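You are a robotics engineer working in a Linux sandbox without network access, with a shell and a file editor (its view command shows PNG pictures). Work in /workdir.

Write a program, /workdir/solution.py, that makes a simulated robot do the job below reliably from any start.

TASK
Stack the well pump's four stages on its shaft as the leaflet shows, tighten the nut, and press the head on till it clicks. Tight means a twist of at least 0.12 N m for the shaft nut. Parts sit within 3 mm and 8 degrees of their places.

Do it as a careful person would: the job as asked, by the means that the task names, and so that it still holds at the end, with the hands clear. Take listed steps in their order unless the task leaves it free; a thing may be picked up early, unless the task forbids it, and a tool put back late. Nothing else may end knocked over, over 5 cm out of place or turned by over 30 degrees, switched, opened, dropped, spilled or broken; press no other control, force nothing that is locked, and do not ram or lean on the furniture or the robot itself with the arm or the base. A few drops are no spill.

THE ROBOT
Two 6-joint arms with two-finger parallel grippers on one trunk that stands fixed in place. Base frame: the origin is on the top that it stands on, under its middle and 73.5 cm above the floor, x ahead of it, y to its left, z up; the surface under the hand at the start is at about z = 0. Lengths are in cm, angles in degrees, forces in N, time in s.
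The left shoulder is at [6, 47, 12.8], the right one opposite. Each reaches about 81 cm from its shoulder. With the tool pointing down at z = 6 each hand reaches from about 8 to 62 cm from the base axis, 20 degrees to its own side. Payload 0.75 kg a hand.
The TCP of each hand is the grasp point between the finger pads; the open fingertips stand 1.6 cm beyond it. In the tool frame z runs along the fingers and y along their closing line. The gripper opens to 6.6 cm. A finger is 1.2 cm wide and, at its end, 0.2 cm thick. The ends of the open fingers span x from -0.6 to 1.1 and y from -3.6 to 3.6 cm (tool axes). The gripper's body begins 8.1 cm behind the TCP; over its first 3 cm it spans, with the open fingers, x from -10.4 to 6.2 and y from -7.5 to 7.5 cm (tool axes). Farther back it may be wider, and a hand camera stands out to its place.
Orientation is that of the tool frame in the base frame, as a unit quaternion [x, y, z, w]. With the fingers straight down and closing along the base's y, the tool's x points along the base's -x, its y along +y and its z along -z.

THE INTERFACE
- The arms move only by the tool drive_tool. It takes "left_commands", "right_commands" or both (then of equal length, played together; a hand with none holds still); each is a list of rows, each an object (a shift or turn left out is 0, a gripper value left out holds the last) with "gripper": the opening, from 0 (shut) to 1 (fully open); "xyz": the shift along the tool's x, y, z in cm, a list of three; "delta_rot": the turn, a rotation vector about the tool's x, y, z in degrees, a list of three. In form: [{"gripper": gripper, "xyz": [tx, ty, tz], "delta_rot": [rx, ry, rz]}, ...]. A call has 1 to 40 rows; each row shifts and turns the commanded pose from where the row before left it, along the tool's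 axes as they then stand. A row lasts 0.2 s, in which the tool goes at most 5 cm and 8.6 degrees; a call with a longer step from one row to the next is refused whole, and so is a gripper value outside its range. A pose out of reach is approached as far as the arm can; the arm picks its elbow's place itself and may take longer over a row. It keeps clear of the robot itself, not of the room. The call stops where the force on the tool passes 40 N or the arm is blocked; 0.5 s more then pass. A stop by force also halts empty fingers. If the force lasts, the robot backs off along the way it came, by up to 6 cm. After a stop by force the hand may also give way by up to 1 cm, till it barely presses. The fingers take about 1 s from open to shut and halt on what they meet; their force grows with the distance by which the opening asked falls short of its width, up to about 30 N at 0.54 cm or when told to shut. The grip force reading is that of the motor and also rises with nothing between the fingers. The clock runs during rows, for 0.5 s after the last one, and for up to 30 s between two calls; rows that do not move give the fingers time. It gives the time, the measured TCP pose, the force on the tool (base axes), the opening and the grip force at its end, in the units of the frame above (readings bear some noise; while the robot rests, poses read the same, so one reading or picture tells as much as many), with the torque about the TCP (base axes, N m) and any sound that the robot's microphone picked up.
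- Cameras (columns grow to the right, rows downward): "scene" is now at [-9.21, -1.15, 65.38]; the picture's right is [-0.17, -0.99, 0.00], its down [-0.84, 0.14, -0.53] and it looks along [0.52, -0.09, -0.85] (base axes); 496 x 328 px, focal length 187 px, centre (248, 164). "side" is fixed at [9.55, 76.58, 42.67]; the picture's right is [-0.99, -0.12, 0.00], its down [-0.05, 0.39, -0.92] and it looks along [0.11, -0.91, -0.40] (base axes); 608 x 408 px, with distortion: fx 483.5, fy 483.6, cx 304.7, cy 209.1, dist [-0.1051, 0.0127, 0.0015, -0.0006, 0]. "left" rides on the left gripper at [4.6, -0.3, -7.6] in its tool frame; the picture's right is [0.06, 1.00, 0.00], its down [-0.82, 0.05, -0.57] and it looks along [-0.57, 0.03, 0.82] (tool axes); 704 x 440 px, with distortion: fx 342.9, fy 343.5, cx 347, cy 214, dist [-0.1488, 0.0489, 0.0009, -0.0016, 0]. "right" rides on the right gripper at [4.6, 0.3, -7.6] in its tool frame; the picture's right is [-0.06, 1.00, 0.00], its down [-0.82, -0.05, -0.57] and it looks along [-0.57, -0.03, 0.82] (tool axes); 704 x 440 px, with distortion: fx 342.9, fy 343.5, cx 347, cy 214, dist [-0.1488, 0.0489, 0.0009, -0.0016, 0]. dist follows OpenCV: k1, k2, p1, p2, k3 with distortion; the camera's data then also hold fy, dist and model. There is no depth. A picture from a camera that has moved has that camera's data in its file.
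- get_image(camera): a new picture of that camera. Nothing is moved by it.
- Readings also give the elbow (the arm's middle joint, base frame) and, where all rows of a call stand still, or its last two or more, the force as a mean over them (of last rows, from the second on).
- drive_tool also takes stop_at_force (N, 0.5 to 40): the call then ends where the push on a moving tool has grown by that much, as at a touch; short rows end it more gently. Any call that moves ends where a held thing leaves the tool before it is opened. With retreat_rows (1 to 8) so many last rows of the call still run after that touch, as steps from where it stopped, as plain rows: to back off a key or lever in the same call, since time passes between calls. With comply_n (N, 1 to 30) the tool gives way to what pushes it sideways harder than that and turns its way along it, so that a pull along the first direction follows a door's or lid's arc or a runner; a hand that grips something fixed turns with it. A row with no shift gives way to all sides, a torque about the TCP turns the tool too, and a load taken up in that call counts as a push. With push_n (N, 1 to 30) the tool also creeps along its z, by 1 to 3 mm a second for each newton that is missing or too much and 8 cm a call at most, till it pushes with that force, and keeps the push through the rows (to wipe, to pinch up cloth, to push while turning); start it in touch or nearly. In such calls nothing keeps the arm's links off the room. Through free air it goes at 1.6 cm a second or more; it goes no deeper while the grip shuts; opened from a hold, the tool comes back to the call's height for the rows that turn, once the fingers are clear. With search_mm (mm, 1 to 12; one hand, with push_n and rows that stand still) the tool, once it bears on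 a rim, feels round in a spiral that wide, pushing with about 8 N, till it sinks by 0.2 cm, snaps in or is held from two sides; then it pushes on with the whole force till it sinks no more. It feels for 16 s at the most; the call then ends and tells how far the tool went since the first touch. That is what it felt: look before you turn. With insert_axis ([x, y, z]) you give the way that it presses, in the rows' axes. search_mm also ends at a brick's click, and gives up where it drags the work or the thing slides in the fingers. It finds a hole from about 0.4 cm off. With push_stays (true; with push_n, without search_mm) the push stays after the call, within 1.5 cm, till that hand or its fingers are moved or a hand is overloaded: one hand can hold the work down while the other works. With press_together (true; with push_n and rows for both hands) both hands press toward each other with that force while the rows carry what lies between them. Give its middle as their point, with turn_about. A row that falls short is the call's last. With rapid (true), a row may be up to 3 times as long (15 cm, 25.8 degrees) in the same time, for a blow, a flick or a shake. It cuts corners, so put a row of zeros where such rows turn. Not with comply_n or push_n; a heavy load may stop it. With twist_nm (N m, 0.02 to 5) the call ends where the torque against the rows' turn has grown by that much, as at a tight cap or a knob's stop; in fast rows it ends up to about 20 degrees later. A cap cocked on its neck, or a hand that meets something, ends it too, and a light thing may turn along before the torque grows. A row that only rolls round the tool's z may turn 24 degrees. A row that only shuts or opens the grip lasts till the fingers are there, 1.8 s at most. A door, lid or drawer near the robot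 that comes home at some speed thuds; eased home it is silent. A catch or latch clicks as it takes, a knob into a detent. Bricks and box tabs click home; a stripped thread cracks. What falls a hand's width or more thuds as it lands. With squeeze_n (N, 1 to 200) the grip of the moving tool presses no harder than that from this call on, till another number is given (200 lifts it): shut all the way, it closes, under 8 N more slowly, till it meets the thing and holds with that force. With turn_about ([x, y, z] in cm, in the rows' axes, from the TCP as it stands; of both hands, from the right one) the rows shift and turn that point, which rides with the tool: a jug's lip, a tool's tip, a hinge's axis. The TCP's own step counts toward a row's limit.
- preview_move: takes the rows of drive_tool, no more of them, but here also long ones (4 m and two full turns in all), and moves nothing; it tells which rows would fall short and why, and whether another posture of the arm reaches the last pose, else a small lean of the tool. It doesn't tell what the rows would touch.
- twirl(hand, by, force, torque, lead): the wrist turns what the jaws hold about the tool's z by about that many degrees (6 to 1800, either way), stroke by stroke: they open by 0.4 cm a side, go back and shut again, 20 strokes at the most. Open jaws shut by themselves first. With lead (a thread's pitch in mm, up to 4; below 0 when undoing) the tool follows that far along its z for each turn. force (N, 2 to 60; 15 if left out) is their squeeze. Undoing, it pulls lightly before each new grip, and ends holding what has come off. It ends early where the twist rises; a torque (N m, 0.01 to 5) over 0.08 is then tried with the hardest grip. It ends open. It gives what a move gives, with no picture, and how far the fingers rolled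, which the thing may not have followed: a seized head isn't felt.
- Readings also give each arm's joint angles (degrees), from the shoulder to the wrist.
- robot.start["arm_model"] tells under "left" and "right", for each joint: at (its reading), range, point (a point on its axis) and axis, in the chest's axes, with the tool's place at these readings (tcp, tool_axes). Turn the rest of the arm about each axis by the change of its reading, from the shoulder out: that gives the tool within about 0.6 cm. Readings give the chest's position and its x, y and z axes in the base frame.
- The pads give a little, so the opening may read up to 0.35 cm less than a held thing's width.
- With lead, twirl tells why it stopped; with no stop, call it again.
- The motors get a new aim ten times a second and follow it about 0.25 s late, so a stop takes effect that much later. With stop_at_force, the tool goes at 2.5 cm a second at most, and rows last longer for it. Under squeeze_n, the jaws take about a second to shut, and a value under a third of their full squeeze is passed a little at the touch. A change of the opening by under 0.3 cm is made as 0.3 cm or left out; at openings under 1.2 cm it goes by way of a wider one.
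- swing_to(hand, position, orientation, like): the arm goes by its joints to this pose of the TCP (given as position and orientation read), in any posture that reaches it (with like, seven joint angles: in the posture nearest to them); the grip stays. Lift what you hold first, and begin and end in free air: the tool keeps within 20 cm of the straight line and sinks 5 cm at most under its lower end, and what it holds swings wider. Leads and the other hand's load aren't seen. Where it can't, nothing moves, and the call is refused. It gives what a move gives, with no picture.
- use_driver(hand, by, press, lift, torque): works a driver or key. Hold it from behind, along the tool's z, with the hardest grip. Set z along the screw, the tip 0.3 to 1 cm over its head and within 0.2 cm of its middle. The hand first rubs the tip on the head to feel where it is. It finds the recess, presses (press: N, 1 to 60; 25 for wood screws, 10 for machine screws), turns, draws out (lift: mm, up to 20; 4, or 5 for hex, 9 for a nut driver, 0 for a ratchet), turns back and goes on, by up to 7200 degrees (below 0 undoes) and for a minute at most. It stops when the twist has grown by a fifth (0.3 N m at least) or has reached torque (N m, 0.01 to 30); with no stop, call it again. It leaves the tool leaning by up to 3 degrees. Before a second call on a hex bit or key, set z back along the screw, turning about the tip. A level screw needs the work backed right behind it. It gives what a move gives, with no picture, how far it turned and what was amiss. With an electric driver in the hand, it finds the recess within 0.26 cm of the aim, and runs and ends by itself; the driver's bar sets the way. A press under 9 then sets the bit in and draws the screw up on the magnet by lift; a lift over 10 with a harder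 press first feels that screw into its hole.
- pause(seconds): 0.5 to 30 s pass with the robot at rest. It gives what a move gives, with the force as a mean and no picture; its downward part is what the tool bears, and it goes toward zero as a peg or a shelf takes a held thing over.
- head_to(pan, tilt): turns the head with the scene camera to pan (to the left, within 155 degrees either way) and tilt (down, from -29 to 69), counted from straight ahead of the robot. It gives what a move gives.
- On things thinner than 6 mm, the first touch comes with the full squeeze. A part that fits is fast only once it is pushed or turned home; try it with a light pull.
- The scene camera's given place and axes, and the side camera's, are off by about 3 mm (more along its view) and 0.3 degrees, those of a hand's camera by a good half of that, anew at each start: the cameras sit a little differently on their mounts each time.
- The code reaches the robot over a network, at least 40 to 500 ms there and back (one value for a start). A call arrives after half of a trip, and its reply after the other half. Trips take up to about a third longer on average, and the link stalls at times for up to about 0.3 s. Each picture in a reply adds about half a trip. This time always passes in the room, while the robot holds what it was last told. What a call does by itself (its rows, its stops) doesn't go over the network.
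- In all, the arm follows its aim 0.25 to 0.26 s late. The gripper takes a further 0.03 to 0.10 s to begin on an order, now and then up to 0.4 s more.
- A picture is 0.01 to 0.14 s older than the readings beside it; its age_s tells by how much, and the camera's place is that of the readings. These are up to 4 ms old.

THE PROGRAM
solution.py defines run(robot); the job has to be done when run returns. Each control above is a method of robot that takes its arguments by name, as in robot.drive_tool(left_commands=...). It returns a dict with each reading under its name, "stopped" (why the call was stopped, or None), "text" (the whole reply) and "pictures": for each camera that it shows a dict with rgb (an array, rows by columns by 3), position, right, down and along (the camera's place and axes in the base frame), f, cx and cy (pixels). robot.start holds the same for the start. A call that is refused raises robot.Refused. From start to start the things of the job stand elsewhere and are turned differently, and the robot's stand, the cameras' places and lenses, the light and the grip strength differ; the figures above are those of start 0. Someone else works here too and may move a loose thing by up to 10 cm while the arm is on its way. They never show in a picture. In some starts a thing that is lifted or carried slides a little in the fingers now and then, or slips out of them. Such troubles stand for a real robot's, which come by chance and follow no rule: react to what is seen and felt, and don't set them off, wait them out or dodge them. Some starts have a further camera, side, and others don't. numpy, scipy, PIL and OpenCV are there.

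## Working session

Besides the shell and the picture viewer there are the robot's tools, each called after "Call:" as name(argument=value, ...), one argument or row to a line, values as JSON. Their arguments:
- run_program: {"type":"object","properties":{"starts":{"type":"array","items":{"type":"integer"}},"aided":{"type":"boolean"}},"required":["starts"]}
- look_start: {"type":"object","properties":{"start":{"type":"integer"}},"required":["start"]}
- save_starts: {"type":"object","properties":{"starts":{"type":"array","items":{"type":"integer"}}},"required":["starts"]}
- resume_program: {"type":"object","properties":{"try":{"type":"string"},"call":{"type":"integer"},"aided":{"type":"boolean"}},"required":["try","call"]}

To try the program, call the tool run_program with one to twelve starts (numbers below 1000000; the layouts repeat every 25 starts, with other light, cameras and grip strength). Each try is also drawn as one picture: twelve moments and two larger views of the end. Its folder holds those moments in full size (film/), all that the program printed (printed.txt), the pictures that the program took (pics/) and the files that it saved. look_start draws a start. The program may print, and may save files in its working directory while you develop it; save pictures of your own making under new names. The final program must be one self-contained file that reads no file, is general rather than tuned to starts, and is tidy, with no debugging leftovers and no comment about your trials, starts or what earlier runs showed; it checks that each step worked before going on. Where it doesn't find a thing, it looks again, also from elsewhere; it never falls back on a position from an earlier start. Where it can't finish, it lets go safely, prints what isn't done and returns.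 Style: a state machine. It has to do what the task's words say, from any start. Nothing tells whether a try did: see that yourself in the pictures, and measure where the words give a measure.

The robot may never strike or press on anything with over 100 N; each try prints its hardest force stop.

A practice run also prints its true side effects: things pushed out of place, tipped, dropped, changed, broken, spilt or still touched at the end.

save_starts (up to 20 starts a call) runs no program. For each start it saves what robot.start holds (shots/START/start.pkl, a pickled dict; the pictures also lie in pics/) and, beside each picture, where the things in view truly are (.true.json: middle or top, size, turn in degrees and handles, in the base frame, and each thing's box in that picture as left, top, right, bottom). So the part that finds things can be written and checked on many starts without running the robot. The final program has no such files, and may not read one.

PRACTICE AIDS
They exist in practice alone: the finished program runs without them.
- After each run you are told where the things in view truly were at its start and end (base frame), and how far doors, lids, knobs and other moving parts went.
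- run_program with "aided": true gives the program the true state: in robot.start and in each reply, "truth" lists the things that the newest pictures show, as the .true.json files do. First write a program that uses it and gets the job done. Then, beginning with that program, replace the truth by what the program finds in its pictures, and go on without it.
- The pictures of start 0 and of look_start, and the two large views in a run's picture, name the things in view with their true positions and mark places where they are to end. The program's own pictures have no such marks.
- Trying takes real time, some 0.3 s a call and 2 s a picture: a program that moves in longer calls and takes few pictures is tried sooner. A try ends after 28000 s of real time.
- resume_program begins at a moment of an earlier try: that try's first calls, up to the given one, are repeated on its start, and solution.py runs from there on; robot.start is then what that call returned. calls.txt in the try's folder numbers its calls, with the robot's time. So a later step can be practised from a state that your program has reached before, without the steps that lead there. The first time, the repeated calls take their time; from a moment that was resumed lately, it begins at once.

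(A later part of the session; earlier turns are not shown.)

View /workdir/v.png

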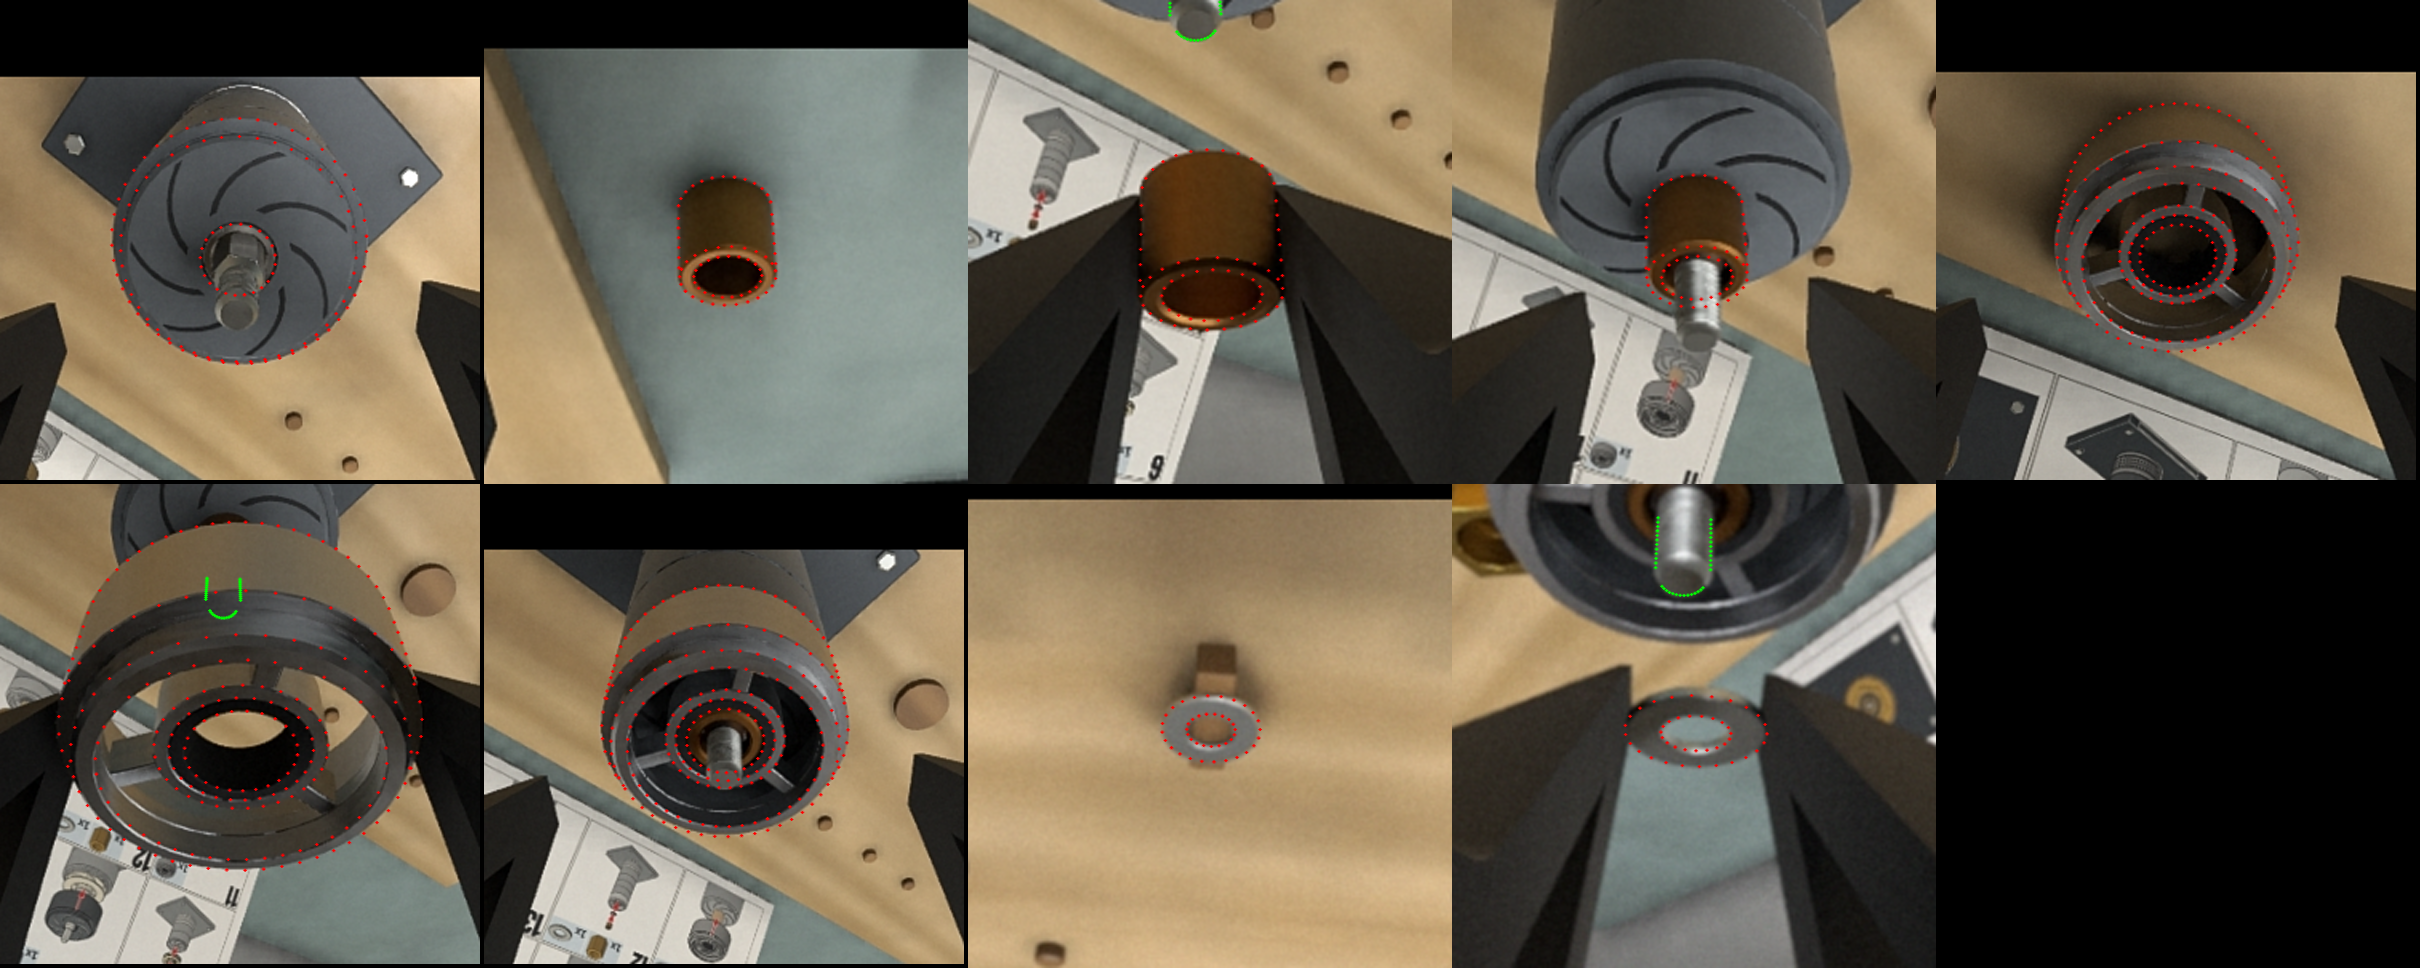

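```bash
cd /workdir; cat src/10_basics.py src/20_view.py src/30_arm.py
```

```text
"""Builds the four-stage well pump: stacks the parts, tightens the nut, presses the head on.

Lengths are in cm and angles in radians unless a name says otherwise.  The world frame is the
base frame as tied to the pump: each arm is calibrated against the pump with its own camera.
"""
from dataclasses import dataclass, field, replace
from functools import lru_cache

import cv2
import numpy as np
from scipy.spatial.transform import Rotation

DEG = np.pi / 180
UP = np.array([0.0, 0.0, 1.0])


class Trouble(Exception):
    """A step did not work."""


# ---------------------------------------------------------------- geometry

def vec(*values):
    return np.array(values, float)


def unit(v):
    return v / np.maximum(np.linalg.norm(v, axis=-1, keepdims=True), 1e-12)


def dist(a, b):
    return float(np.linalg.norm(np.subtract(a, b)))


def wrap(angle, period=2 * np.pi):
    return (angle + period / 2) % period - period / 2


def rot_x(a):
    return np.array([[1, 0, 0], [0, np.cos(a), -np.sin(a)], [0, np.sin(a), np.cos(a)]])


def rot_y(a):
    return np.array([[np.cos(a), 0, np.sin(a)], [0, 1, 0], [-np.sin(a), 0, np.cos(a)]])


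def rot_z(a):
    return np.array([[np.cos(a), -np.sin(a), 0], [np.sin(a), np.cos(a), 0], [0, 0, 1]])


def rot(v):
    return cv2.Rodrigues(np.asarray(v, float))[0]


def rot_vector(R):
    return Rotation.from_matrix(R).as_rotvec()


def turn_onto(a, b):
    """The least rotation that takes direction a to direction b."""
    axis = np.cross(a, b)
    return rot(unit(axis) * np.arctan2(np.linalg.norm(axis), a @ b))


def heading_of(v):
    return float(np.arctan2(v[1], v[0]))


def hand_axes(heading, tilt):
    """Tool axes with the fingers pointing down and leaning by `tilt` toward `heading`."""
    return rot_z(heading) @ rot_y(np.pi - tilt)


@dataclass
class Pose:
    p: np.ndarray
    R: np.ndarray = field(default_factory=lambda: np.eye(3))

    def __mul__(self, other):
        return Pose(self.p + self.R @ other.p, self.R @ other.R)

    def __call__(self, points):
        return np.asarray(points, float) @ self.R.T + self.p

    @property
    def inverse(self):
        return Pose(-self.R.T @ self.p, self.R.T)

    @property
    def axis(self):
        return self.R[:, 2]

    def shifted(self, by):
        return Pose(self.p + by, self.R)

    def nudged(self, x):
        """Shifted by x[:3] and turned by x[3:6], both in the axes of the outer frame."""
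        return Pose(self.p + x[:3], rot(x[3:6]) @ self.R)

    def offset_from(self, other):
        return np.r_[self.p - other.p, rot_vector(self.R @ other.R.T)]


def jacobian(function, x, step=1e-5):
    y = function(x)
    return y, np.stack([(function(x + step * e) - y) / step for e in np.eye(len(x))], -1)


def level_shifts(reach, step):
    """Horizontal shifts on a grid within a circle."""
    steps = step * np.arange(-int(reach / step), int(reach / step) + 1)
    shifts = np.stack(np.meshgrid(steps, steps, [0]), -1).reshape(-1, 3)
    return shifts[np.linalg.norm(shifts, axis=1) <= reach]


# Outlines are arrays [n, 2, 3]: a point on an edge and a second one just along that edge.

def arc(radius, z, count=36, middle=0.0, span=2 * np.pi, centre=(0, 0)):
    a = middle + span * ((np.arange(count) + 0.5) / count - 0.5)
    a = np.stack([a, a + 0.01], 1)
    return np.stack([centre[0] + radius * np.cos(a), centre[1] + radius * np.sin(a), z + 0 * a], -1)


def line(a, b, count=12):
    t = (np.arange(count) + 0.5) / count
    return np.asarray(a, float) + np.stack([t, t + 1e-3], 1)[..., None] * np.subtract(b, a)


def hexagon(flats, z, count=6):
    """A hexagon with a corner on the x axis; the ends of its sides are left out."""
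    c = [rot_z(k * 60 * DEG) @ vec(flats / np.sqrt(3), 0, z) for k in range(7)]
    return np.concatenate([line(0.9 * a + 0.1 * b, 0.1 * a + 0.9 * b, count) for a, b in zip(c, c[1:])])


def flanks(radius, low, high, eye, count=8):
    """The two straight sides of a cylinder round the z axis, as seen from `eye`."""
    spread = np.arccos(min(radius / max(np.hypot(*eye[:2]), 1e-6), 1))
    feet = [rot_z(heading_of(eye) + s * spread) @ vec(radius, 0, 0) for s in (-1, 1)]
    return np.concatenate([line(f + low * UP, f + high * UP, count) for f in feet])


def behind_cylinder(points, eye, radius, low, high):
    """Which points a cylinder round the z axis hides from `eye`."""
    ray = eye - points
    a = np.maximum((ray[:, :2] ** 2).sum(1), 1e-9)
    b = (ray[:, :2] * points[:, :2]).sum(1) / a
    root = b * b - ((points[:, :2] ** 2).sum(1) - radius ** 2) / a
    half = np.sqrt(np.maximum(root, 0))
    caps = (vec(low, high)[:, None] - points[:, 2]) / np.where(np.abs(ray[:, 2]) < 1e-6, 1e-6, ray[:, 2])
    enter = np.maximum(np.maximum(-b - half, caps.min(0)), 0.01)
    return (root > 0) & (enter < np.minimum(np.minimum(-b + half, caps.max(0)), 1))


# ---------------------------------------------------------------- pictures

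@dataclass
class Fit:
    x: np.ndarray
    information: np.ndarray
    support: float          # share of the visible outline that lies on an edge
    seen: int               # number of outline points in view


class View:
    """A picture with its lens and its camera's pose; measures outlines against its edges."""

    def __init__(self, picture, pose=None):
        self.rgb = np.asarray(picture["rgb"])
        self.focal = vec(picture["f"], picture.get("fy", picture["f"]))
        self.centre = vec(picture["cx"], picture["cy"])
        self.lens = np.asarray(picture.get("dist", np.zeros(5)), float)
        axes = np.array([picture["right"], picture["down"], picture["along"]], float).T
        self.pose = pose or Pose(np.array(picture["position"], float), axes)
        self.open = np.zeros(self.rgb.shape[:2], np.float32)
        self.open[3:-3, 3:-3] = 1
        self.light = self.rgb * np.float32(0.65 / np.percentile(self.rgb.max(2), 90))
        self.slopes = {}

    def pixels(self, points):
        """Pixels of points given in the camera's frame."""
        depth = np.maximum(points[..., 2], 1e-3)
        x, y = np.clip(points[..., 0] / depth, -2, 2), np.clip(points[..., 1] / depth, -2, 2)
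        k, rr = self.lens, x * x + y * y
        gain = 1 + rr * (k[0] + rr * (k[1] + rr * k[4]))
        return np.stack([x * gain + 2 * k[2] * x * y + k[3] * (rr + 2 * x * x),
                         y * gain + k[2] * (rr + 2 * y * y) + 2 * k[3] * x * y], -1) * self.focal + self.centre

    def project(self, points):
        return self.pixels(self.pose.inverse(points))

    def ground(self, pixels, z):
        """The world points at height z that these pixels show."""
        matrix = np.array([[self.focal[0], 0, self.centre[0]], [0, self.focal[1], self.centre[1]], [0, 0, 1]])
        flat = cv2.undistortPoints(np.reshape(pixels, (-1, 1, 2)).astype(float), matrix, self.lens)[:, 0]
        rays = np.c_[flat, np.ones(len(flat))] @ self.pose.R.T
        return self.pose.p + rays * ((z - self.pose.p[2]) / np.minimum(rays[:, 2:], -1e-3))

    @staticmethod
    def sample(image, pixels):
        shape = pixels.shape[:-1]
        where = pixels.reshape(shape[0], -1, 2).astype(np.float32)
        return cv2.remap(image, where, None, cv2.INTER_LINEAR).reshape(shape + image.shape[2:])

    def shows(self, pixels):
        return self.sample(self.open, pixels) > 0.99

    def slope(self, pixels, blur):
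        """Colour gradients along x and y, and the gain that evens out dark and bright places."""
        if blur not in self.slopes:
            soft = cv2.GaussianBlur(self.light, (0, 0), blur)
            self.slopes[blur] = [cv2.Scharr(soft, -1, 1, 0), cv2.Scharr(soft, -1, 0, 1),
                                 np.float32(np.hypot(blur, 1) / 80) / np.sqrt(soft.mean(2) + 0.01)]
        return [self.sample(g, pixels) for g in self.slopes[blur]]

    @staticmethod
    def normals(pixels):
        return unit(pixels[..., 1, :] - pixels[..., 0, :])[..., ::-1] * vec(1, -1)

    def match(self, outlines, blur=1.5, scale=0.02):
        """How well each of many outlines [m, n, 2, 3] (camera frame) lies along edges, 0 to 1."""
        scores = []
        for first in range(0, len(outlines), 2000):
            pixels = self.pixels(outlines[first:first + 2000].astype(np.float32))
            n, at = self.normals(pixels).astype(np.float32), pixels[..., 0, :]
            gx, gy, gain = self.slope(at, blur)
            across = gain * np.linalg.norm(gx * n[..., :1] + gy * n[..., 1:], axis=-1)
            along = gain * np.linalg.norm(gx * n[..., 1:] - gy * n[..., :1], axis=-1)
            visible = self.shows(at)
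            value = np.maximum(across - along, 0) / (across + scale) * visible
            scores.append(value.sum(1) / np.maximum(visible.sum(1), 0.6 * visible.shape[1]))
        return np.concatenate(scores)

    def nearest_edges(self, at, n, reach):
        """Distance along n to the best edge within reach, and that edge's strength."""
        t = np.arange(-reach - 1, reach + 1.01, 0.5)
        gx, gy, gain = self.slope(at[:, None] + t[:, None] * n[:, None], 0.7)
        s = np.linalg.norm(gx * n[:, None, :1] + gy * n[:, None, 1:], axis=-1)
        peaks = np.zeros_like(s)
        peaks[:, 2:-2] = (gain * s)[:, 2:-2] * (s[:, 2:-2] >= s[:, 1:-3]) * (s[:, 2:-2] > s[:, 3:-1])
        best = np.clip(np.argmax(peaks * np.exp(-(t / reach) ** 2), 1), 2, len(t) - 3)
        rows = np.arange(len(at))
        a, b, c = s[rows, best - 2], s[rows, best], s[rows, best + 2]
        return t[best] + np.clip(0.5 * (a - c) / np.minimum(a - 2 * b + c, -1e-6), -0.5, 0.5), peaks[rows, best]

    def fit(self, outline, x, spread, reaches=(4, 3, 2, 2, 1.5), faint=0.01):
        """Moves outline(x) (camera frame) onto the edges; x is expected within `spread` of zero."""
        x, prior = np.array(x, float), np.diag(np.asarray(spread, float) ** -2)
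        for reach in reaches:
            pixels = self.pixels(outline(x))
            at, n = pixels[:, 0], self.normals(pixels)
            visible = self.shows(at)
            gap, strength = self.nearest_edges(at, n, reach)
            _, J = jacobian(lambda z: (self.pixels(outline(z)[:, 0]) * n).sum(1), x)
            trust = visible * (strength > faint) * strength / (strength + faint) / 0.5 ** 2
            step = np.zeros(len(x))
            for width in (reach / 2, reach / 4, reach / 4):
                weight = trust / (1 + ((gap - J @ step) / width) ** 2) ** 1.5
                information = J.T @ (J * weight[:, None])
                step = np.linalg.solve(information + prior, J.T @ (weight * gap) - prior @ x)
            x += step
        hits = (trust > 0) & (np.abs(gap - J @ step) < 0.7)
        return Fit(x, information, hits.sum() / max(visible.sum(), 1), int(visible.sum()))


# ---------------------------------------------------------------- arms

UPPER_ARM, FOREARM, HAND = 30.585, 30.0, 19.97
UPPER_ARM_LEAN = 11.227 * DEG
STRETCH = 59.7                  # farthest that the wrist is taken from the shoulder
JAW = 6.6                       # widest opening
PAD = vec(0.31, 0, 1.6)         # the point between the fingertips, in the tool frame
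TOOL_IN_WRIST = np.array([[0.0, 0, 1], [0, 1, 0], [-1, 0, 0]])
LIMITS = DEG * np.array([[-170, -95, 12, -160, 10, -165], [170, 66, 162, 160, 121, 165]])
# A finger in the tool frame, y counted from its inner face: the two corners of its end,
# a point up its far edge and two points on its outer contour.
FINGER = np.array([[0.757, 0, 1.6], [-0.138, 0, 1.6], [-1.789, 0.458, -2.899],
                   [0.853, 0.276, 1.495], [1.561, 1.753, -2.0]])
CAMERA_IN_TOOL = {"left": Pose(vec(4.65, -0.30, -7.62), rot(DEG * vec(-28.1, -26.42, 83.6))),
                  "right": Pose(vec(4.61, 0.31, -7.58), rot(DEG * vec(-26.9, -28.5, 90.2)))}
# Expected size of an arm's errors: joint zeros, shift of the arm, shift and turn of its camera.
ERROR_SPREAD = np.r_[DEG * vec(2, 0.5, 0.5, 3, 3, 3), [1.2] * 3, [0.16] * 3, [0.16 * DEG] * 3]


def finger_points(opening, side):
    return (FINGER + vec(0, opening / 2, 0)) * vec(1, side, 1)


class Arm:
    """Kinematics, calibration and motion of one arm.

    Joint vectors are the motors' angles, signed alike for both arms; poses are true poses.
    """

    def __init__(self, robot, side):
        self.robot, self.side = robot, side
        model = robot.start["arm_model"][side]
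        self.sign = np.sign(model["axis"][0][2])
        self.shoulder = np.add(model["point"][1], robot.start["chest position"]).round(1)
        self.errors = np.zeros(len(ERROR_SPREAD))
        self.sightings = []
        self.finger_fit = None
        self.read(robot.start)
        self.aim = self.joints.copy()       # where the motors are told to be
        self.target = self.joints.copy()    # where the last move was meant to end
        self.bias = np.zeros(6)             # learnt correction of the aim's lead

    # -- kinematics

    def chain(self, q):
        """Elbow, wrist and tool pose of an arm without errors."""
        base = rot_z(q[0])
        elbow = self.shoulder + base @ rot_y(q[1] + UPPER_ARM_LEAN) @ (UPPER_ARM * UP)
        fore = base @ rot_y(q[1] + q[2] - np.pi / 2)
        wrist = elbow + FOREARM * fore[:, 0]
        R = fore @ rot_x(q[3]) @ rot_y(q[4]) @ rot_x(q[5]) @ TOOL_IN_WRIST
        return elbow, wrist, Pose(wrist + HAND * R[:, 2], R)

    def tool_at(self, q, errors=None):
        errors = self.errors if errors is None else errors
        return self.chain(q + errors[:6])[2].shifted(errors[6:9])

    def camera_mount(self, errors=None):
        return CAMERA_IN_TOOL[self.side].nudged((self.errors if errors is None else errors)[9:])

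    def camera_at(self, q, errors=None):
        return self.tool_at(q, errors) * self.camera_mount(errors)

    def solve(self, pose, spare=0.0):
        """Joints that bring the tool to a pose, or None."""
        wrist = pose.p - self.errors[6:9] - HAND * pose.axis - self.shoulder
        reach = np.linalg.norm(wrist)
        if not 14 < reach < STRETCH - spare or np.hypot(*wrist[:2]) < 10:
            return None
        lean = np.arctan2(np.hypot(*wrist[:2]), wrist[2])
        inner = np.arccos((reach ** 2 + UPPER_ARM ** 2 - FOREARM ** 2) / (2 * reach * UPPER_ARM))
        bend = np.arccos((reach ** 2 - UPPER_ARM ** 2 - FOREARM ** 2) / (2 * UPPER_ARM * FOREARM))
        q = [heading_of(wrist), lean - inner - UPPER_ARM_LEAN, bend + UPPER_ARM_LEAN]
        M = (rot_z(q[0]) @ rot_y(q[1] + q[2] - np.pi / 2)).T @ pose.R @ TOOL_IN_WRIST.T
        q += [np.arctan2(M[1, 0], -M[2, 0]), np.arccos(np.clip(M[0, 0], -1, 1)), np.arctan2(M[0, 1], M[0, 2])]
        q = np.array(q) - self.errors[:6]
        return q if np.all((LIMITS[0] < q) & (q < LIMITS[1])) else None

    def raised(self, q, height):
        """The same posture with the tool up at a height: lifted straight, or else from the shoulder."""
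        tool = self.tool_at(q)
        rise = max(height - tool.p[2], 0)
        lifted = self.solve(tool.shifted(rise * UP))
        return lifted if lifted is not None else q - vec(0, rise / dist(tool.p[:2], self.shoulder[:2]), 0, 0, 0, 0)

    def bearing(self, point):
        return heading_of(np.subtract(point[:2], self.shoulder[:2]))

    @property
    def tool(self):
        return self.tool_at(self.joints)

    # -- readings

    def read(self, reply):
        """Takes in a reply; the finer pose reading sharpens the rounded joint angles."""
        self.reply = reply
        q = DEG * np.array(reply[self.side + "_joint angles"])[[0, 1, 3, 4, 5, 6]]
        q[[0, 3, 5]] *= self.sign
        told = Pose(np.array(reply[self.side + "_position"], float),
                    Rotation.from_quat(reply[self.side + "_orientation"]).as_matrix())
        scale = np.r_[[0.008] * 3, [0.0007] * 3]
        miss, J = jacobian(lambda z: self.chain(z)[2].offset_from(told) / scale, q)
        self.joints = q - np.linalg.solve(J.T @ J + np.eye(6) / 0.0006 ** 2, J.T @ miss)
        self.opening = reply[self.side + "_gripper_width"]
        return reply

    def look(self):
        """A picture from the hand's camera with the fingers masked out."""
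        reply = self.robot.get_image(camera=self.side)
        if self.side + "_position" in reply:
            self.read(reply)
        view = View(reply["pictures"][self.side], self.camera_at(self.joints))
        view.joints, view.opening = self.joints.copy(), self.opening
        if self.finger_fit:
            self.mask_fingers(view)
        return view

    def mask_fingers(self, view):
        height, width = view.open.shape
        for side in (-1, 1):
            near, far, up, tip, back = finger_points(view.opening, side)
            contour = np.r_[np.linspace(back, tip, 6), [near], np.linspace(far, far + 1.4 * (up - far), 8)]
            pixels = view.pixels(self.camera_mount().inverse(contour))
            rim = width * (0.5 + side)
            shape = np.r_[[[rim, pixels[0, 1]]], pixels, [[pixels[-1, 0], height], [rim, height]]].round()
            cv2.fillPoly(view.open, [shape.astype(np.int32)], 0)
            cv2.polylines(view.open, [shape.astype(np.int32)], True, 0, 7)
        if view.opening < 4.5:
            view.open[int(0.8 * height):] = 0

    # -- calibration

    def find_fingers(self, view):
        """Measures where the camera sits on the hand from the edges of the fingers."""
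        edges = []
        for side in (-1, 1):
            near, far, up, tip, back = finger_points(view.opening, side)
            for a, b, count in ((near, far, 12), (far, up, 20), (tip, back, 16)):
                edges.append(line(a + 0.15 * unit(b - a), b - 0.1 * unit(b - a), count))
        edges, mount = np.concatenate(edges), CAMERA_IN_TOOL[self.side]
        steps = np.linspace(-0.5, 0.5, 11)
        shifts = np.stack(np.meshgrid(steps, steps, steps), -1).reshape(-1, 3)
        best = shifts[np.argmax(view.match(mount.inverse(edges - shifts[:, None, None]), 2.5, 0.1))]
        fit = view.fit(lambda x: mount.nudged(x).inverse(edges), np.r_[best, 0, 0, 0], ERROR_SPREAD[9:],
                       (6, 4, 3, 2, 2), faint=0.03)
        if fit.support > 0.7:
            self.finger_fit = fit
            self.errors[9:] = fit.x
            view.pose = self.camera_at(view.joints)
            self.mask_fingers(view)

    def learn(self, view, camera, information):
        """Adds a measured camera pose and fits the arm's errors to all measured so far."""
        own_error = np.diag(np.r_[[0.025] * 3, [0.04 * DEG] * 3] ** 2)
        weight = np.linalg.inv(np.linalg.inv(information + 1e-4 * np.eye(6)) + own_error)
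        self.sightings = self.sightings[:10] + self.sightings[10:][-9:] + [(view.joints, camera, weight)]
        for _ in range(3):
            H, b = np.diag(ERROR_SPREAD ** -2), -self.errors / ERROR_SPREAD ** 2
            H[9:, 9:] += self.finger_fit.information
            b[9:] += self.finger_fit.information @ (self.finger_fit.x - self.errors[9:])
            terms = [(*jacobian(lambda e: self.camera_at(q, e).offset_from(seen), self.errors), w)
                     for q, seen, w in self.sightings]
            step = np.zeros(len(b))
            for limit in (1e9, 100, 30):
                trust = [1 / (1 + (m + J @ step) @ w @ (m + J @ step) / limit) for m, J, w in terms]
                step = np.linalg.solve(H + sum(t * J.T @ w @ J for t, (m, J, w) in zip(trust, terms)),
                                       b - sum(t * J.T @ w @ m for t, (m, J, w) in zip(trust, terms)))
            self.errors = self.errors + step
            if np.abs(step / ERROR_SPREAD).max() < 0.2:
                break

    # -- motion

    def lead(self, q, way):
        """By how much the aim has to lead the joints: against gravity and, going `way`, friction."""
        reach = dist(self.chain(q)[2].p[:2], self.shoulder[:2])
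        sag = vec(0, -0.0195 * reach, -0.45, 0, 0, 0)
        friction = vec(0.12, 0.011 * reach, 0.25, 0.1, 0.08, 0.08)
        return DEG * (sag + way * friction) + self.bias

    def drive(self, aims, jaws=None, **options):
        """Plays joint aims, one a row.  `jaws` is one opening in cm, or one for each row."""
        jaws = jaws if np.ndim(jaws) else [jaws] * len(aims)
        for first in range(0, len(aims), 40):
            rows, last = [], self.chain(self.aim)[2]
            for aim, opening in zip(aims[first:first + 40], jaws[first:first + 40]):
                pose = self.chain(aim)[2]
                step = last.inverse * pose
                rows.append({"xyz": step.p.round(5).tolist(),
                             "delta_rot": (rot_vector(step.R) / DEG).round(5).tolist()})
                if opening is not None:
                    rows[-1]["gripper"] = float(np.clip(opening / JAW, 0, 1))
                last = pose
            self.read(self.robot.drive_tool(**{self.side + "_commands": rows}, **options))
            self.aim = aim.copy()
            if self.reply["stopped"]:
                why = self.reply["stopped"]
                self.rest()
                raise Trouble(f"the {self.side} arm was stopped: {why}")
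        return self.reply

    def rest(self):
        """Sets the aim to where the arm is, so that both sides agree on it again."""
        aim = self.joints + self.lead(self.joints, 0)
        pose = self.chain(aim)[2]
        try:
            self.read(self.robot.swing_to(hand=self.side, position=pose.p.tolist(),
                                          orientation=Rotation.from_matrix(pose.R).as_quat().tolist()))
            self.aim = aim
        except self.robot.Refused:
            self.aim = self.joints.copy()

    def rows_along(self, aims, pace):
        """Row-sized steps through joint aims, easing in and out; pace 1 is the fastest."""
        fine = np.concatenate([np.linspace(a, b, 9)[1:] for a, b in zip([self.aim] + aims, aims)])
        fine = np.r_[[self.aim], fine]
        poses = [self.chain(q)[2] for q in fine]
        moves = np.array([b.offset_from(a) for a, b in zip(poses, poses[1:])])
        cost = np.max([np.linalg.norm(moves[:, :3], axis=1) / 4.2, np.linalg.norm(moves[:, 3:], axis=1) / (7.6 * DEG),
                       np.abs(np.diff(fine, axis=0)).max(1) / (11 * DEG)], 0) / pace
        along = np.r_[0, np.cumsum(cost + 1e-9)]
        speeds = np.ones(int(along[-1]) + 1)
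        if along[-1] > 1:
            speeds = np.r_[0.4, speeds, 0.5, 0.15]
        marks = np.cumsum(speeds) / speeds.sum() * along[-1]
        return list(np.stack([np.interp(marks, along, column) for column in fine.T], 1))

    def follow(self, path, pace=1.0, jaws=None, still=1):
        """Moves through joint waypoints."""
        aims, way, last = [], np.zeros(6), self.joints
        for q in path:
            moving = np.abs(q - last) > 0.04 * DEG
            way, last = np.where(moving, np.sign(q - last), way), np.where(moving, q, last)
            aims.append(q + self.lead(q, way))
        self.target = path[-1]
        rows = self.rows_along(aims, pace)
        return self.drive(rows + [rows[-1]] * still, jaws)

    def straight(self, start, goal, spacing=0.7):
        """Joint waypoints along a straight move."""
        move = goal.offset_from(start)
        count = int(np.linalg.norm(move[:3]) / spacing + np.linalg.norm(move[3:]) / (6 * DEG)) + 1
        return self.through([start.nudged(move * (k + 1) / count) for k in range(count)])

    def through(self, poses):
        path = [self.solve(pose, spare=-0.6) for pose in poses]
        if any(q is None for q in path):
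            raise Trouble(f"a pose is out of the {self.side} arm's reach")
        return path

    def glide(self, *poses, pace=0.3, jaws=None, still=1):
        """Moves in straight lines through poses."""
        path = [q for a, b in zip((self.tool,) + poses, poses) for q in self.straight(a, b)]
        return self.follow(path, pace, jaws, still)

    def trim(self):
        """Learns from the last move, made in free air, what lead the joints need."""
        miss = self.target - self.joints
        if np.abs(miss).max() > 4 * DEG:
            self.bias[:] = 0
            self.rest()
            raise Trouble(f"the {self.side} arm did not get where it was sent")
        self.bias = np.clip(self.bias + 0.5 * miss, -2 * DEG, 2 * DEG)

    def settle(self, goal, point, across, height=0.15, tries=8):
        """Corrects the arm till a point of the tool is within `across` and `height` of its goal."""
        def miss(q):
            tool = self.tool_at(q)
            return np.r_[(tool(point) - goal(point)) / vec(across, across, height),
                         rot_vector(tool.R @ goal.R.T) / (1.2 * DEG)]
        for _ in range(tries):
            error, J = jacobian(miss, self.joints)
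            if max(np.hypot(*error[:2]), abs(error[2]), np.linalg.norm(error[3:])) < 1:
                return True
            step = -np.linalg.solve(J.T @ J + np.diag((DEG * vec(1, 1, 1, 4, 4, 4)) ** -2), J.T @ error)
            self.follow([self.joints + step], 0.5)
            self.trim()
        return False

    def set_jaws(self, opening, still=0, **options):
        return self.drive([self.aim] * (1 + still), opening, **options)
```

```bash
cd /workdir; cat src/40_pump.py src/50_parts.py
```

```text
# ---------------------------------------------------------------- the pump

TRAY, TRAY_TOP = vec(16.35, 43.85), 1.2         # half sizes
PLATE, PLATE_FOOT, PLATE_TOP = vec(5.5, 7.0), 1.37, 2.3
BOLT, BOLT_TOP = vec(4.3, 5.8), 2.74
BARREL, BASE_SHOULDER = 3.0, 5.2                # radius of the stack and where it begins
HEX_TOP, SHAFT_TOP = 16.4, 18.2
CORNERS = np.array([[1, 1], [-1, 1], [-1, -1], [1, -1]])


def plate_outline(eye, count):
    """Contour of the pump's plate: of each side the lower edge if the eye faces it, else the upper."""
    sides = []
    for a, b in zip(CORNERS, np.roll(CORNERS, -1, 0)):
        out = (a + b) / 2
        z = PLATE_FOOT if out @ eye[:2] > np.abs(out) @ PLATE else PLATE_TOP
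        a, b = np.r_[a * PLATE, z], np.r_[b * PLATE, z]
        sides.append(line(0.96 * a + 0.04 * b, 0.04 * a + 0.96 * b, count))
    return np.concatenate(sides)


class Pump:
    """The pump's base: the landmark that ties both arms to one frame."""

    def __init__(self, pose):
        self.pose = pose
        self.shoulder = BASE_SHOULDER       # height of the barrel's rim so far

    def at(self, z):
        return self.pose.p + z * UP

    def on_tray(self, point):
        """How far a point lies within the edges of the pump's tray; negative if off it."""
        return np.min(TRAY - np.abs(self.pose.inverse(point)[..., :2]), -1)

    def outline(self, camera):
        eye = self.pose.inverse(camera.p)
        away = heading_of(-eye)
        edges = np.concatenate([plate_outline(eye, 20)]
                               + [arc(0.36, BOLT_TOP, 8, away, 4.4, BOLT * c) for c in CORNERS])
        edges = edges[~behind_cylinder(edges[:, 0], eye, BARREL + 0.3, 0, self.shoulder + 1.8)]
        edges = np.r_[edges, arc(BARREL, self.shoulder, 32, away, 3.8)]
        edges = edges[~behind_cylinder(edges[:, 0], eye, 0.9, 0, SHAFT_TOP + 0.3)]
        return self.pose(edges)

    def find_tip(self, view, hidden):
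        """Where the shaft's axis is seen, at the foot of the pump; `hidden` tells what a part covers."""
        eye = self.pose.inverse(view.pose.p)
        edges = self.pose(np.r_[arc(0.32, SHAFT_TOP, 14, heading_of(-eye), 2.4),
                                flanks(0.385, SHAFT_TOP - 1.2, SHAFT_TOP - 0.15, eye, 12)])
        edges = edges[~hidden(edges[:, 0])]
        if len(edges) < 12:
            return self.pose.p
        fit = view.fit(lambda x: view.pose.inverse(edges + x), np.zeros(3), (0.08, 0.08, 0.04), (4, 3, 2, 2))
        view.fit_of_tip = fit
        return self.pose.p + fit.x * vec(1, 1, 0) if fit.support > 0.6 else self.pose.p

    def sight(self, arm, view, doubt):
        """Measures the camera's pose against the pump, looking `doubt` radians round the expected one."""
        camera, x = view.pose, np.zeros(6)
        edges = self.outline(camera)
        if view.shows(view.project(edges[:, 0])).sum() < 50:
            return False
        if doubt > 0.5 * DEG:
            steps, rolls = np.arange(-doubt, doubt, 0.5 * DEG), np.linspace(-doubt, doubt, 5) * 0.7
            turns = np.stack(np.meshgrid(steps, steps, rolls), -1).reshape(-1, 3)
            local = camera.inverse(edges[::2])
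            scores = view.match(np.einsum("pkj,nji->npki", local, Rotation.from_rotvec(turns).as_matrix()), 2.5, 0.04)
            x[3:] = camera.R @ turns[np.argmax(scores)]
        spread = np.r_[[doubt * 12] * 3, [doubt] * 3]
        fit = view.fit(lambda z: camera.nudged(z).inverse(edges), x, spread,
                       (7, 5, 4, 3, 2, 2, 1.5) if doubt > 0.5 * DEG else (3, 2, 2, 1.5))
        view.fit_of_pump = fit
        if fit.support < 0.6 or fit.seen < 50:
            return False
        view.pose = camera.nudged(fit.x)
        anchored = np.linalg.solve(fit.information + 1e-4 * np.eye(6), fit.x / spread ** 2)
        arm.learn(view, camera.nudged(fit.x + anchored), fit.information)
        return True


def find_pump(view):
    """The pump's dark plate on the wooden tray in a scene picture, or None."""
    cell = 0.25
    xs, ys = np.arange(8, 64, cell), np.arange(-75, 75, cell)
    grid = np.stack([*np.meshgrid(xs, ys), np.full((len(ys), len(xs)), TRAY_TOP)], -1)
    top = view.sample(view.rgb, view.project(grid)).astype(np.float32)
    red, blue = top[..., 0], top[..., 2]
    wood = cv2.morphologyEx(((red > 1.35 * blue) & (red > 60)).astype(np.uint8), cv2.MORPH_OPEN, np.ones((13, 13)))
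    count, labels, stats, _ = cv2.connectedComponentsWithStats(wood)
    if count < 2:
        return None
    wood = labels == 1 + np.argmax(stats[1:, cv2.CC_STAT_AREA])
    box = cv2.boxPoints(cv2.minAreaRect(grid[wood][:, :2].astype(np.float32))).astype(float)
    tray = Pose(np.r_[box.mean(0), 0], rot_z(wrap(heading_of(box[1] - box[0]), np.pi / 2)))
    half = np.abs(tray.inverse(np.c_[box, np.zeros(4)])[0, :2])
    on_tray = np.all(np.abs(tray.inverse(grid)[..., :2]) < half - 1, -1)
    dark = (on_tray & (red < 1.15 * blue) & (red < 0.5 * np.median(red[wood]))).astype(np.float32)
    share = cv2.blur(dark, tuple((2 * PLATE / cell).astype(int)))
    if share.max() < 0.4 or half.prod() < 0.4 * TRAY.prod():
        return None
    guess = Pose(grid.reshape(-1, 3)[np.argmax(share)] * vec(1, 1, 0), tray.R)
    edges = guess(plate_outline(guess.inverse(view.pose.p), 16))
    shifts = level_shifts(3.5, cell)
    guess = guess.shifted(shifts[np.argmax(view.match(view.pose.inverse(edges + shifts[:, None, None]), 1, 0.1))])
    edges = plate_outline(guess.inverse(view.pose.p), 16)

    def placed(x):
        return guess.nudged(vec(x[0], x[1], 0, 0, 0, x[2]))
    fit = view.fit(lambda x: view.pose.inverse(placed(x)(edges)), np.zeros(3), (1, 1, 0.1), (2, 1.5, 1.5))
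    return Pump(placed(fit.x)) if fit.support > 0.6 else None


# ---------------------------------------------------------------- the parts

@dataclass(frozen=True)
class Kind:
    """A kind of part.  Its frame has the origin at the middle of its foot and z along its bore."""
    name: str
    radius: float
    height: float
    wall: float                 # height of its outer wall
    grip: float                 # height of the fingertips on it
    width: float                # between the fingers
    rings: tuple                # round edges seen from above: (radius, height)
    hexagon: float = 0.0        # width across the flats of the hexagon on its top
    keyed: bool = False         # its hexagon has to line up with the shaft's
    reversible: bool = False    # either end may be up

    @property
    def gripped_by_flats(self):
        return self.width < 2 * self.radius

    def outline(self, eye):
        """Its edges as seen from `eye`, both in its own frame."""
        if self.reversible and eye[2] < self.height / 2:
            return self.outline(self.upended(eye)) * vec(1, -1, -1) + self.height * UP
        edges = [arc(radius, z, int(14 + 12 * radius)) for radius, z in self.rings]
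        if self.hexagon:
            edges.append(hexagon(self.hexagon, self.height, int(4 + self.hexagon)))
        edges = np.concatenate(edges)
        crown = max([self.hexagon / 2] + [radius for radius, z in self.rings if z == self.height])
        edges = edges[~behind_cylinder(edges[:, 0], eye, crown, 0, self.height - 0.02)
                      | (np.hypot(*edges[:, 0, :2].T) < crown)]
        off_axis = np.hypot(*eye[:2])
        if off_axis > self.radius + 0.3 * abs(eye[2]) and self.wall > 0.5 and self is not NUT:
            span = 2 * np.arccos(self.radius / off_axis)
            edges = np.r_[edges, arc(self.radius, 0, int(8 + 6 * self.radius), heading_of(eye), span)]
            if self is not IMPELLER:
                edges = np.r_[edges, flanks(self.radius, 0.1, self.wall - 0.1, eye, 6)]
        return edges

    @property
    def upended(self):
        return Pose(self.height * UP, rot_x(np.pi))

    def cloud(self):
        return np.concatenate([arc(self.radius, z, 16)[:, 0] for z in (0, self.height)])


IMPELLER = Kind("impeller", 2.5, 1.2, 0.9, 0.15, 5.0, ((2.5, 0.9), (1.5, 0.9), (1.0, 1.2)), 1.03, keyed=True)
SPACER = Kind("spacer", 0.8, 1.2, 1.2, 0.5, 1.6, ((0.79, 1.2), (0.63, 1.2)), reversible=True)
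DIFFUSER = Kind("diffuser", 3.0, 2.8, 2.4, 1.1, 6.0, ((3.0, 2.4), (2.7, 2.8), (0.86, 2.8)))
BUSH = Kind("bush", 0.9, 1.6, 1.6, 0.6, 1.8, ((0.89, 1.6), (0.63, 1.6)), reversible=True)
SPIDER = Kind("spider", 3.0, 2.6, 2.05, 0.9, 6.0,
              ((2.97, 2.05), (2.68, 2.6), (2.3, 2.6), (1.44, 2.03), (1.2, 2.03), (0.94, 2.03)))
WASHER = Kind("washer", 0.9, 0.2, 0.2, -0.25, 1.8, ((0.89, 0.2), (0.44, 0.2)), reversible=True)
NUT = Kind("nut", 0.87, 1.6, 1.6, 0.7, 1.5, ((0.45, 1.6),), 1.44, reversible=True)
HEAD = Kind("head", 3.0, 4.1, 2.17, 3.0, 3.6, ((3.0, 2.17), (2.75, 2.53), (1.3, 4.1)), 3.62, keyed=True)

# The leaflet's order, with the height at which each part's foot comes to sit.
STACK = [(kind, seat + 2.4 * stage) for stage in range(4)
         for kind, seat in ((IMPELLER, 5.7), (SPACER, 6.9), (DIFFUSER, 5.2))]
STACK += [(BUSH, 15.3), (SPIDER, 14.8), (WASHER, 16.9), (NUT, 17.1), (HEAD, 16.8)]


@dataclass(eq=False)
class Part:
    kind: Kind
    pose: Pose
    support: float = 0.0        # share of its outline that the last picture bore out

    @property
    def middle(self):
        return self.pose(self.kind.height / 2 * UP)

    @property
    def lying(self):
        return abs(self.pose.axis[2]) < 0.5

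    def edges(self, view):
        return self.pose(self.kind.outline(self.pose.inverse(view.pose.p)))

    def hides(self, points, view):
        kind, local = self.kind, self.pose.inverse
        return behind_cylinder(local(points), local(view.pose.p), kind.radius + 0.1, -0.1, kind.height)

    def best_of(self, view, poses, blur):
        """Takes on the pose whose outline matches the picture best."""
        edges = self.kind.outline(self.pose.inverse(view.pose.p))
        scores = view.match(np.array([(view.pose.inverse * pose)(edges) for pose in poses]), blur)
        self.pose = poses[np.argmax(scores)]

    def refine(self, view, expected, frame, spread):
        """Fits the pose; it is expected within `spread` of `expected`, along and about a frame's axes."""
        edges, local = self.kind.outline(self.pose.inverse(view.pose.p)), frame.inverse * expected

        def placed(x):
            return frame * Pose(x[:3], rot(x[3:])) * local
        start = frame.inverse * self.pose * local.inverse
        fit = view.fit(lambda x: (view.pose.inverse * placed(x))(edges), np.r_[start.p, rot_vector(start.R)], spread)
        self.pose, self.support = placed(fit.x), fit.support if fit.seen > 0.4 * len(edges) else 0.0

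    def find_spin(self, view):
        if self.kind.hexagon:
            self.best_of(view, [self.pose * Pose(np.zeros(3), rot_z(a * DEG)) for a in range(-30, 30, 4)], 1.0)

    def locate(self, view, reach):
        """Measures a resting part that is expected within `reach` of its pose."""
        self.best_of(view, [self.pose.shifted(s) for s in level_shifts(reach, 0.08 + 0.03 * reach)], 1.5)
        self.find_spin(view)
        lean = (4 if self.kind.radius > 2 else 0.5) * DEG
        self.refine(view, self.pose, Pose(self.pose.p), (0.5, 0.5, 0.1, lean, lean, 10 * DEG))

    def locate_held(self, view, tool):
        """Measures a part between the fingers, where it may have slid and swung."""
        expected, across = self.pose, tool.R[:, 1]
        frame = Pose(tool(PAD), np.c_[unit(np.cross(across, expected.axis)), across,
                                      unit(expected.axis - across * (across @ expected.axis))])
        moves = [Pose(vec(x, 0, z), rot_y(a * DEG)) for x in np.linspace(-0.6, 0.6, 13)
                 for z in np.linspace(-0.6, 0.4, 6) for a in range(-18, 19, 6)]
        self.best_of(view, [frame * move * frame.inverse * expected for move in moves], 2.0)
        self.find_spin(view)
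        spin = (10 if self.kind.hexagon else 0.1) * DEG
        self.refine(view, expected, frame, (0.2, 0.05, 0.12, 1.5 * DEG, 4 * DEG, spin))
```

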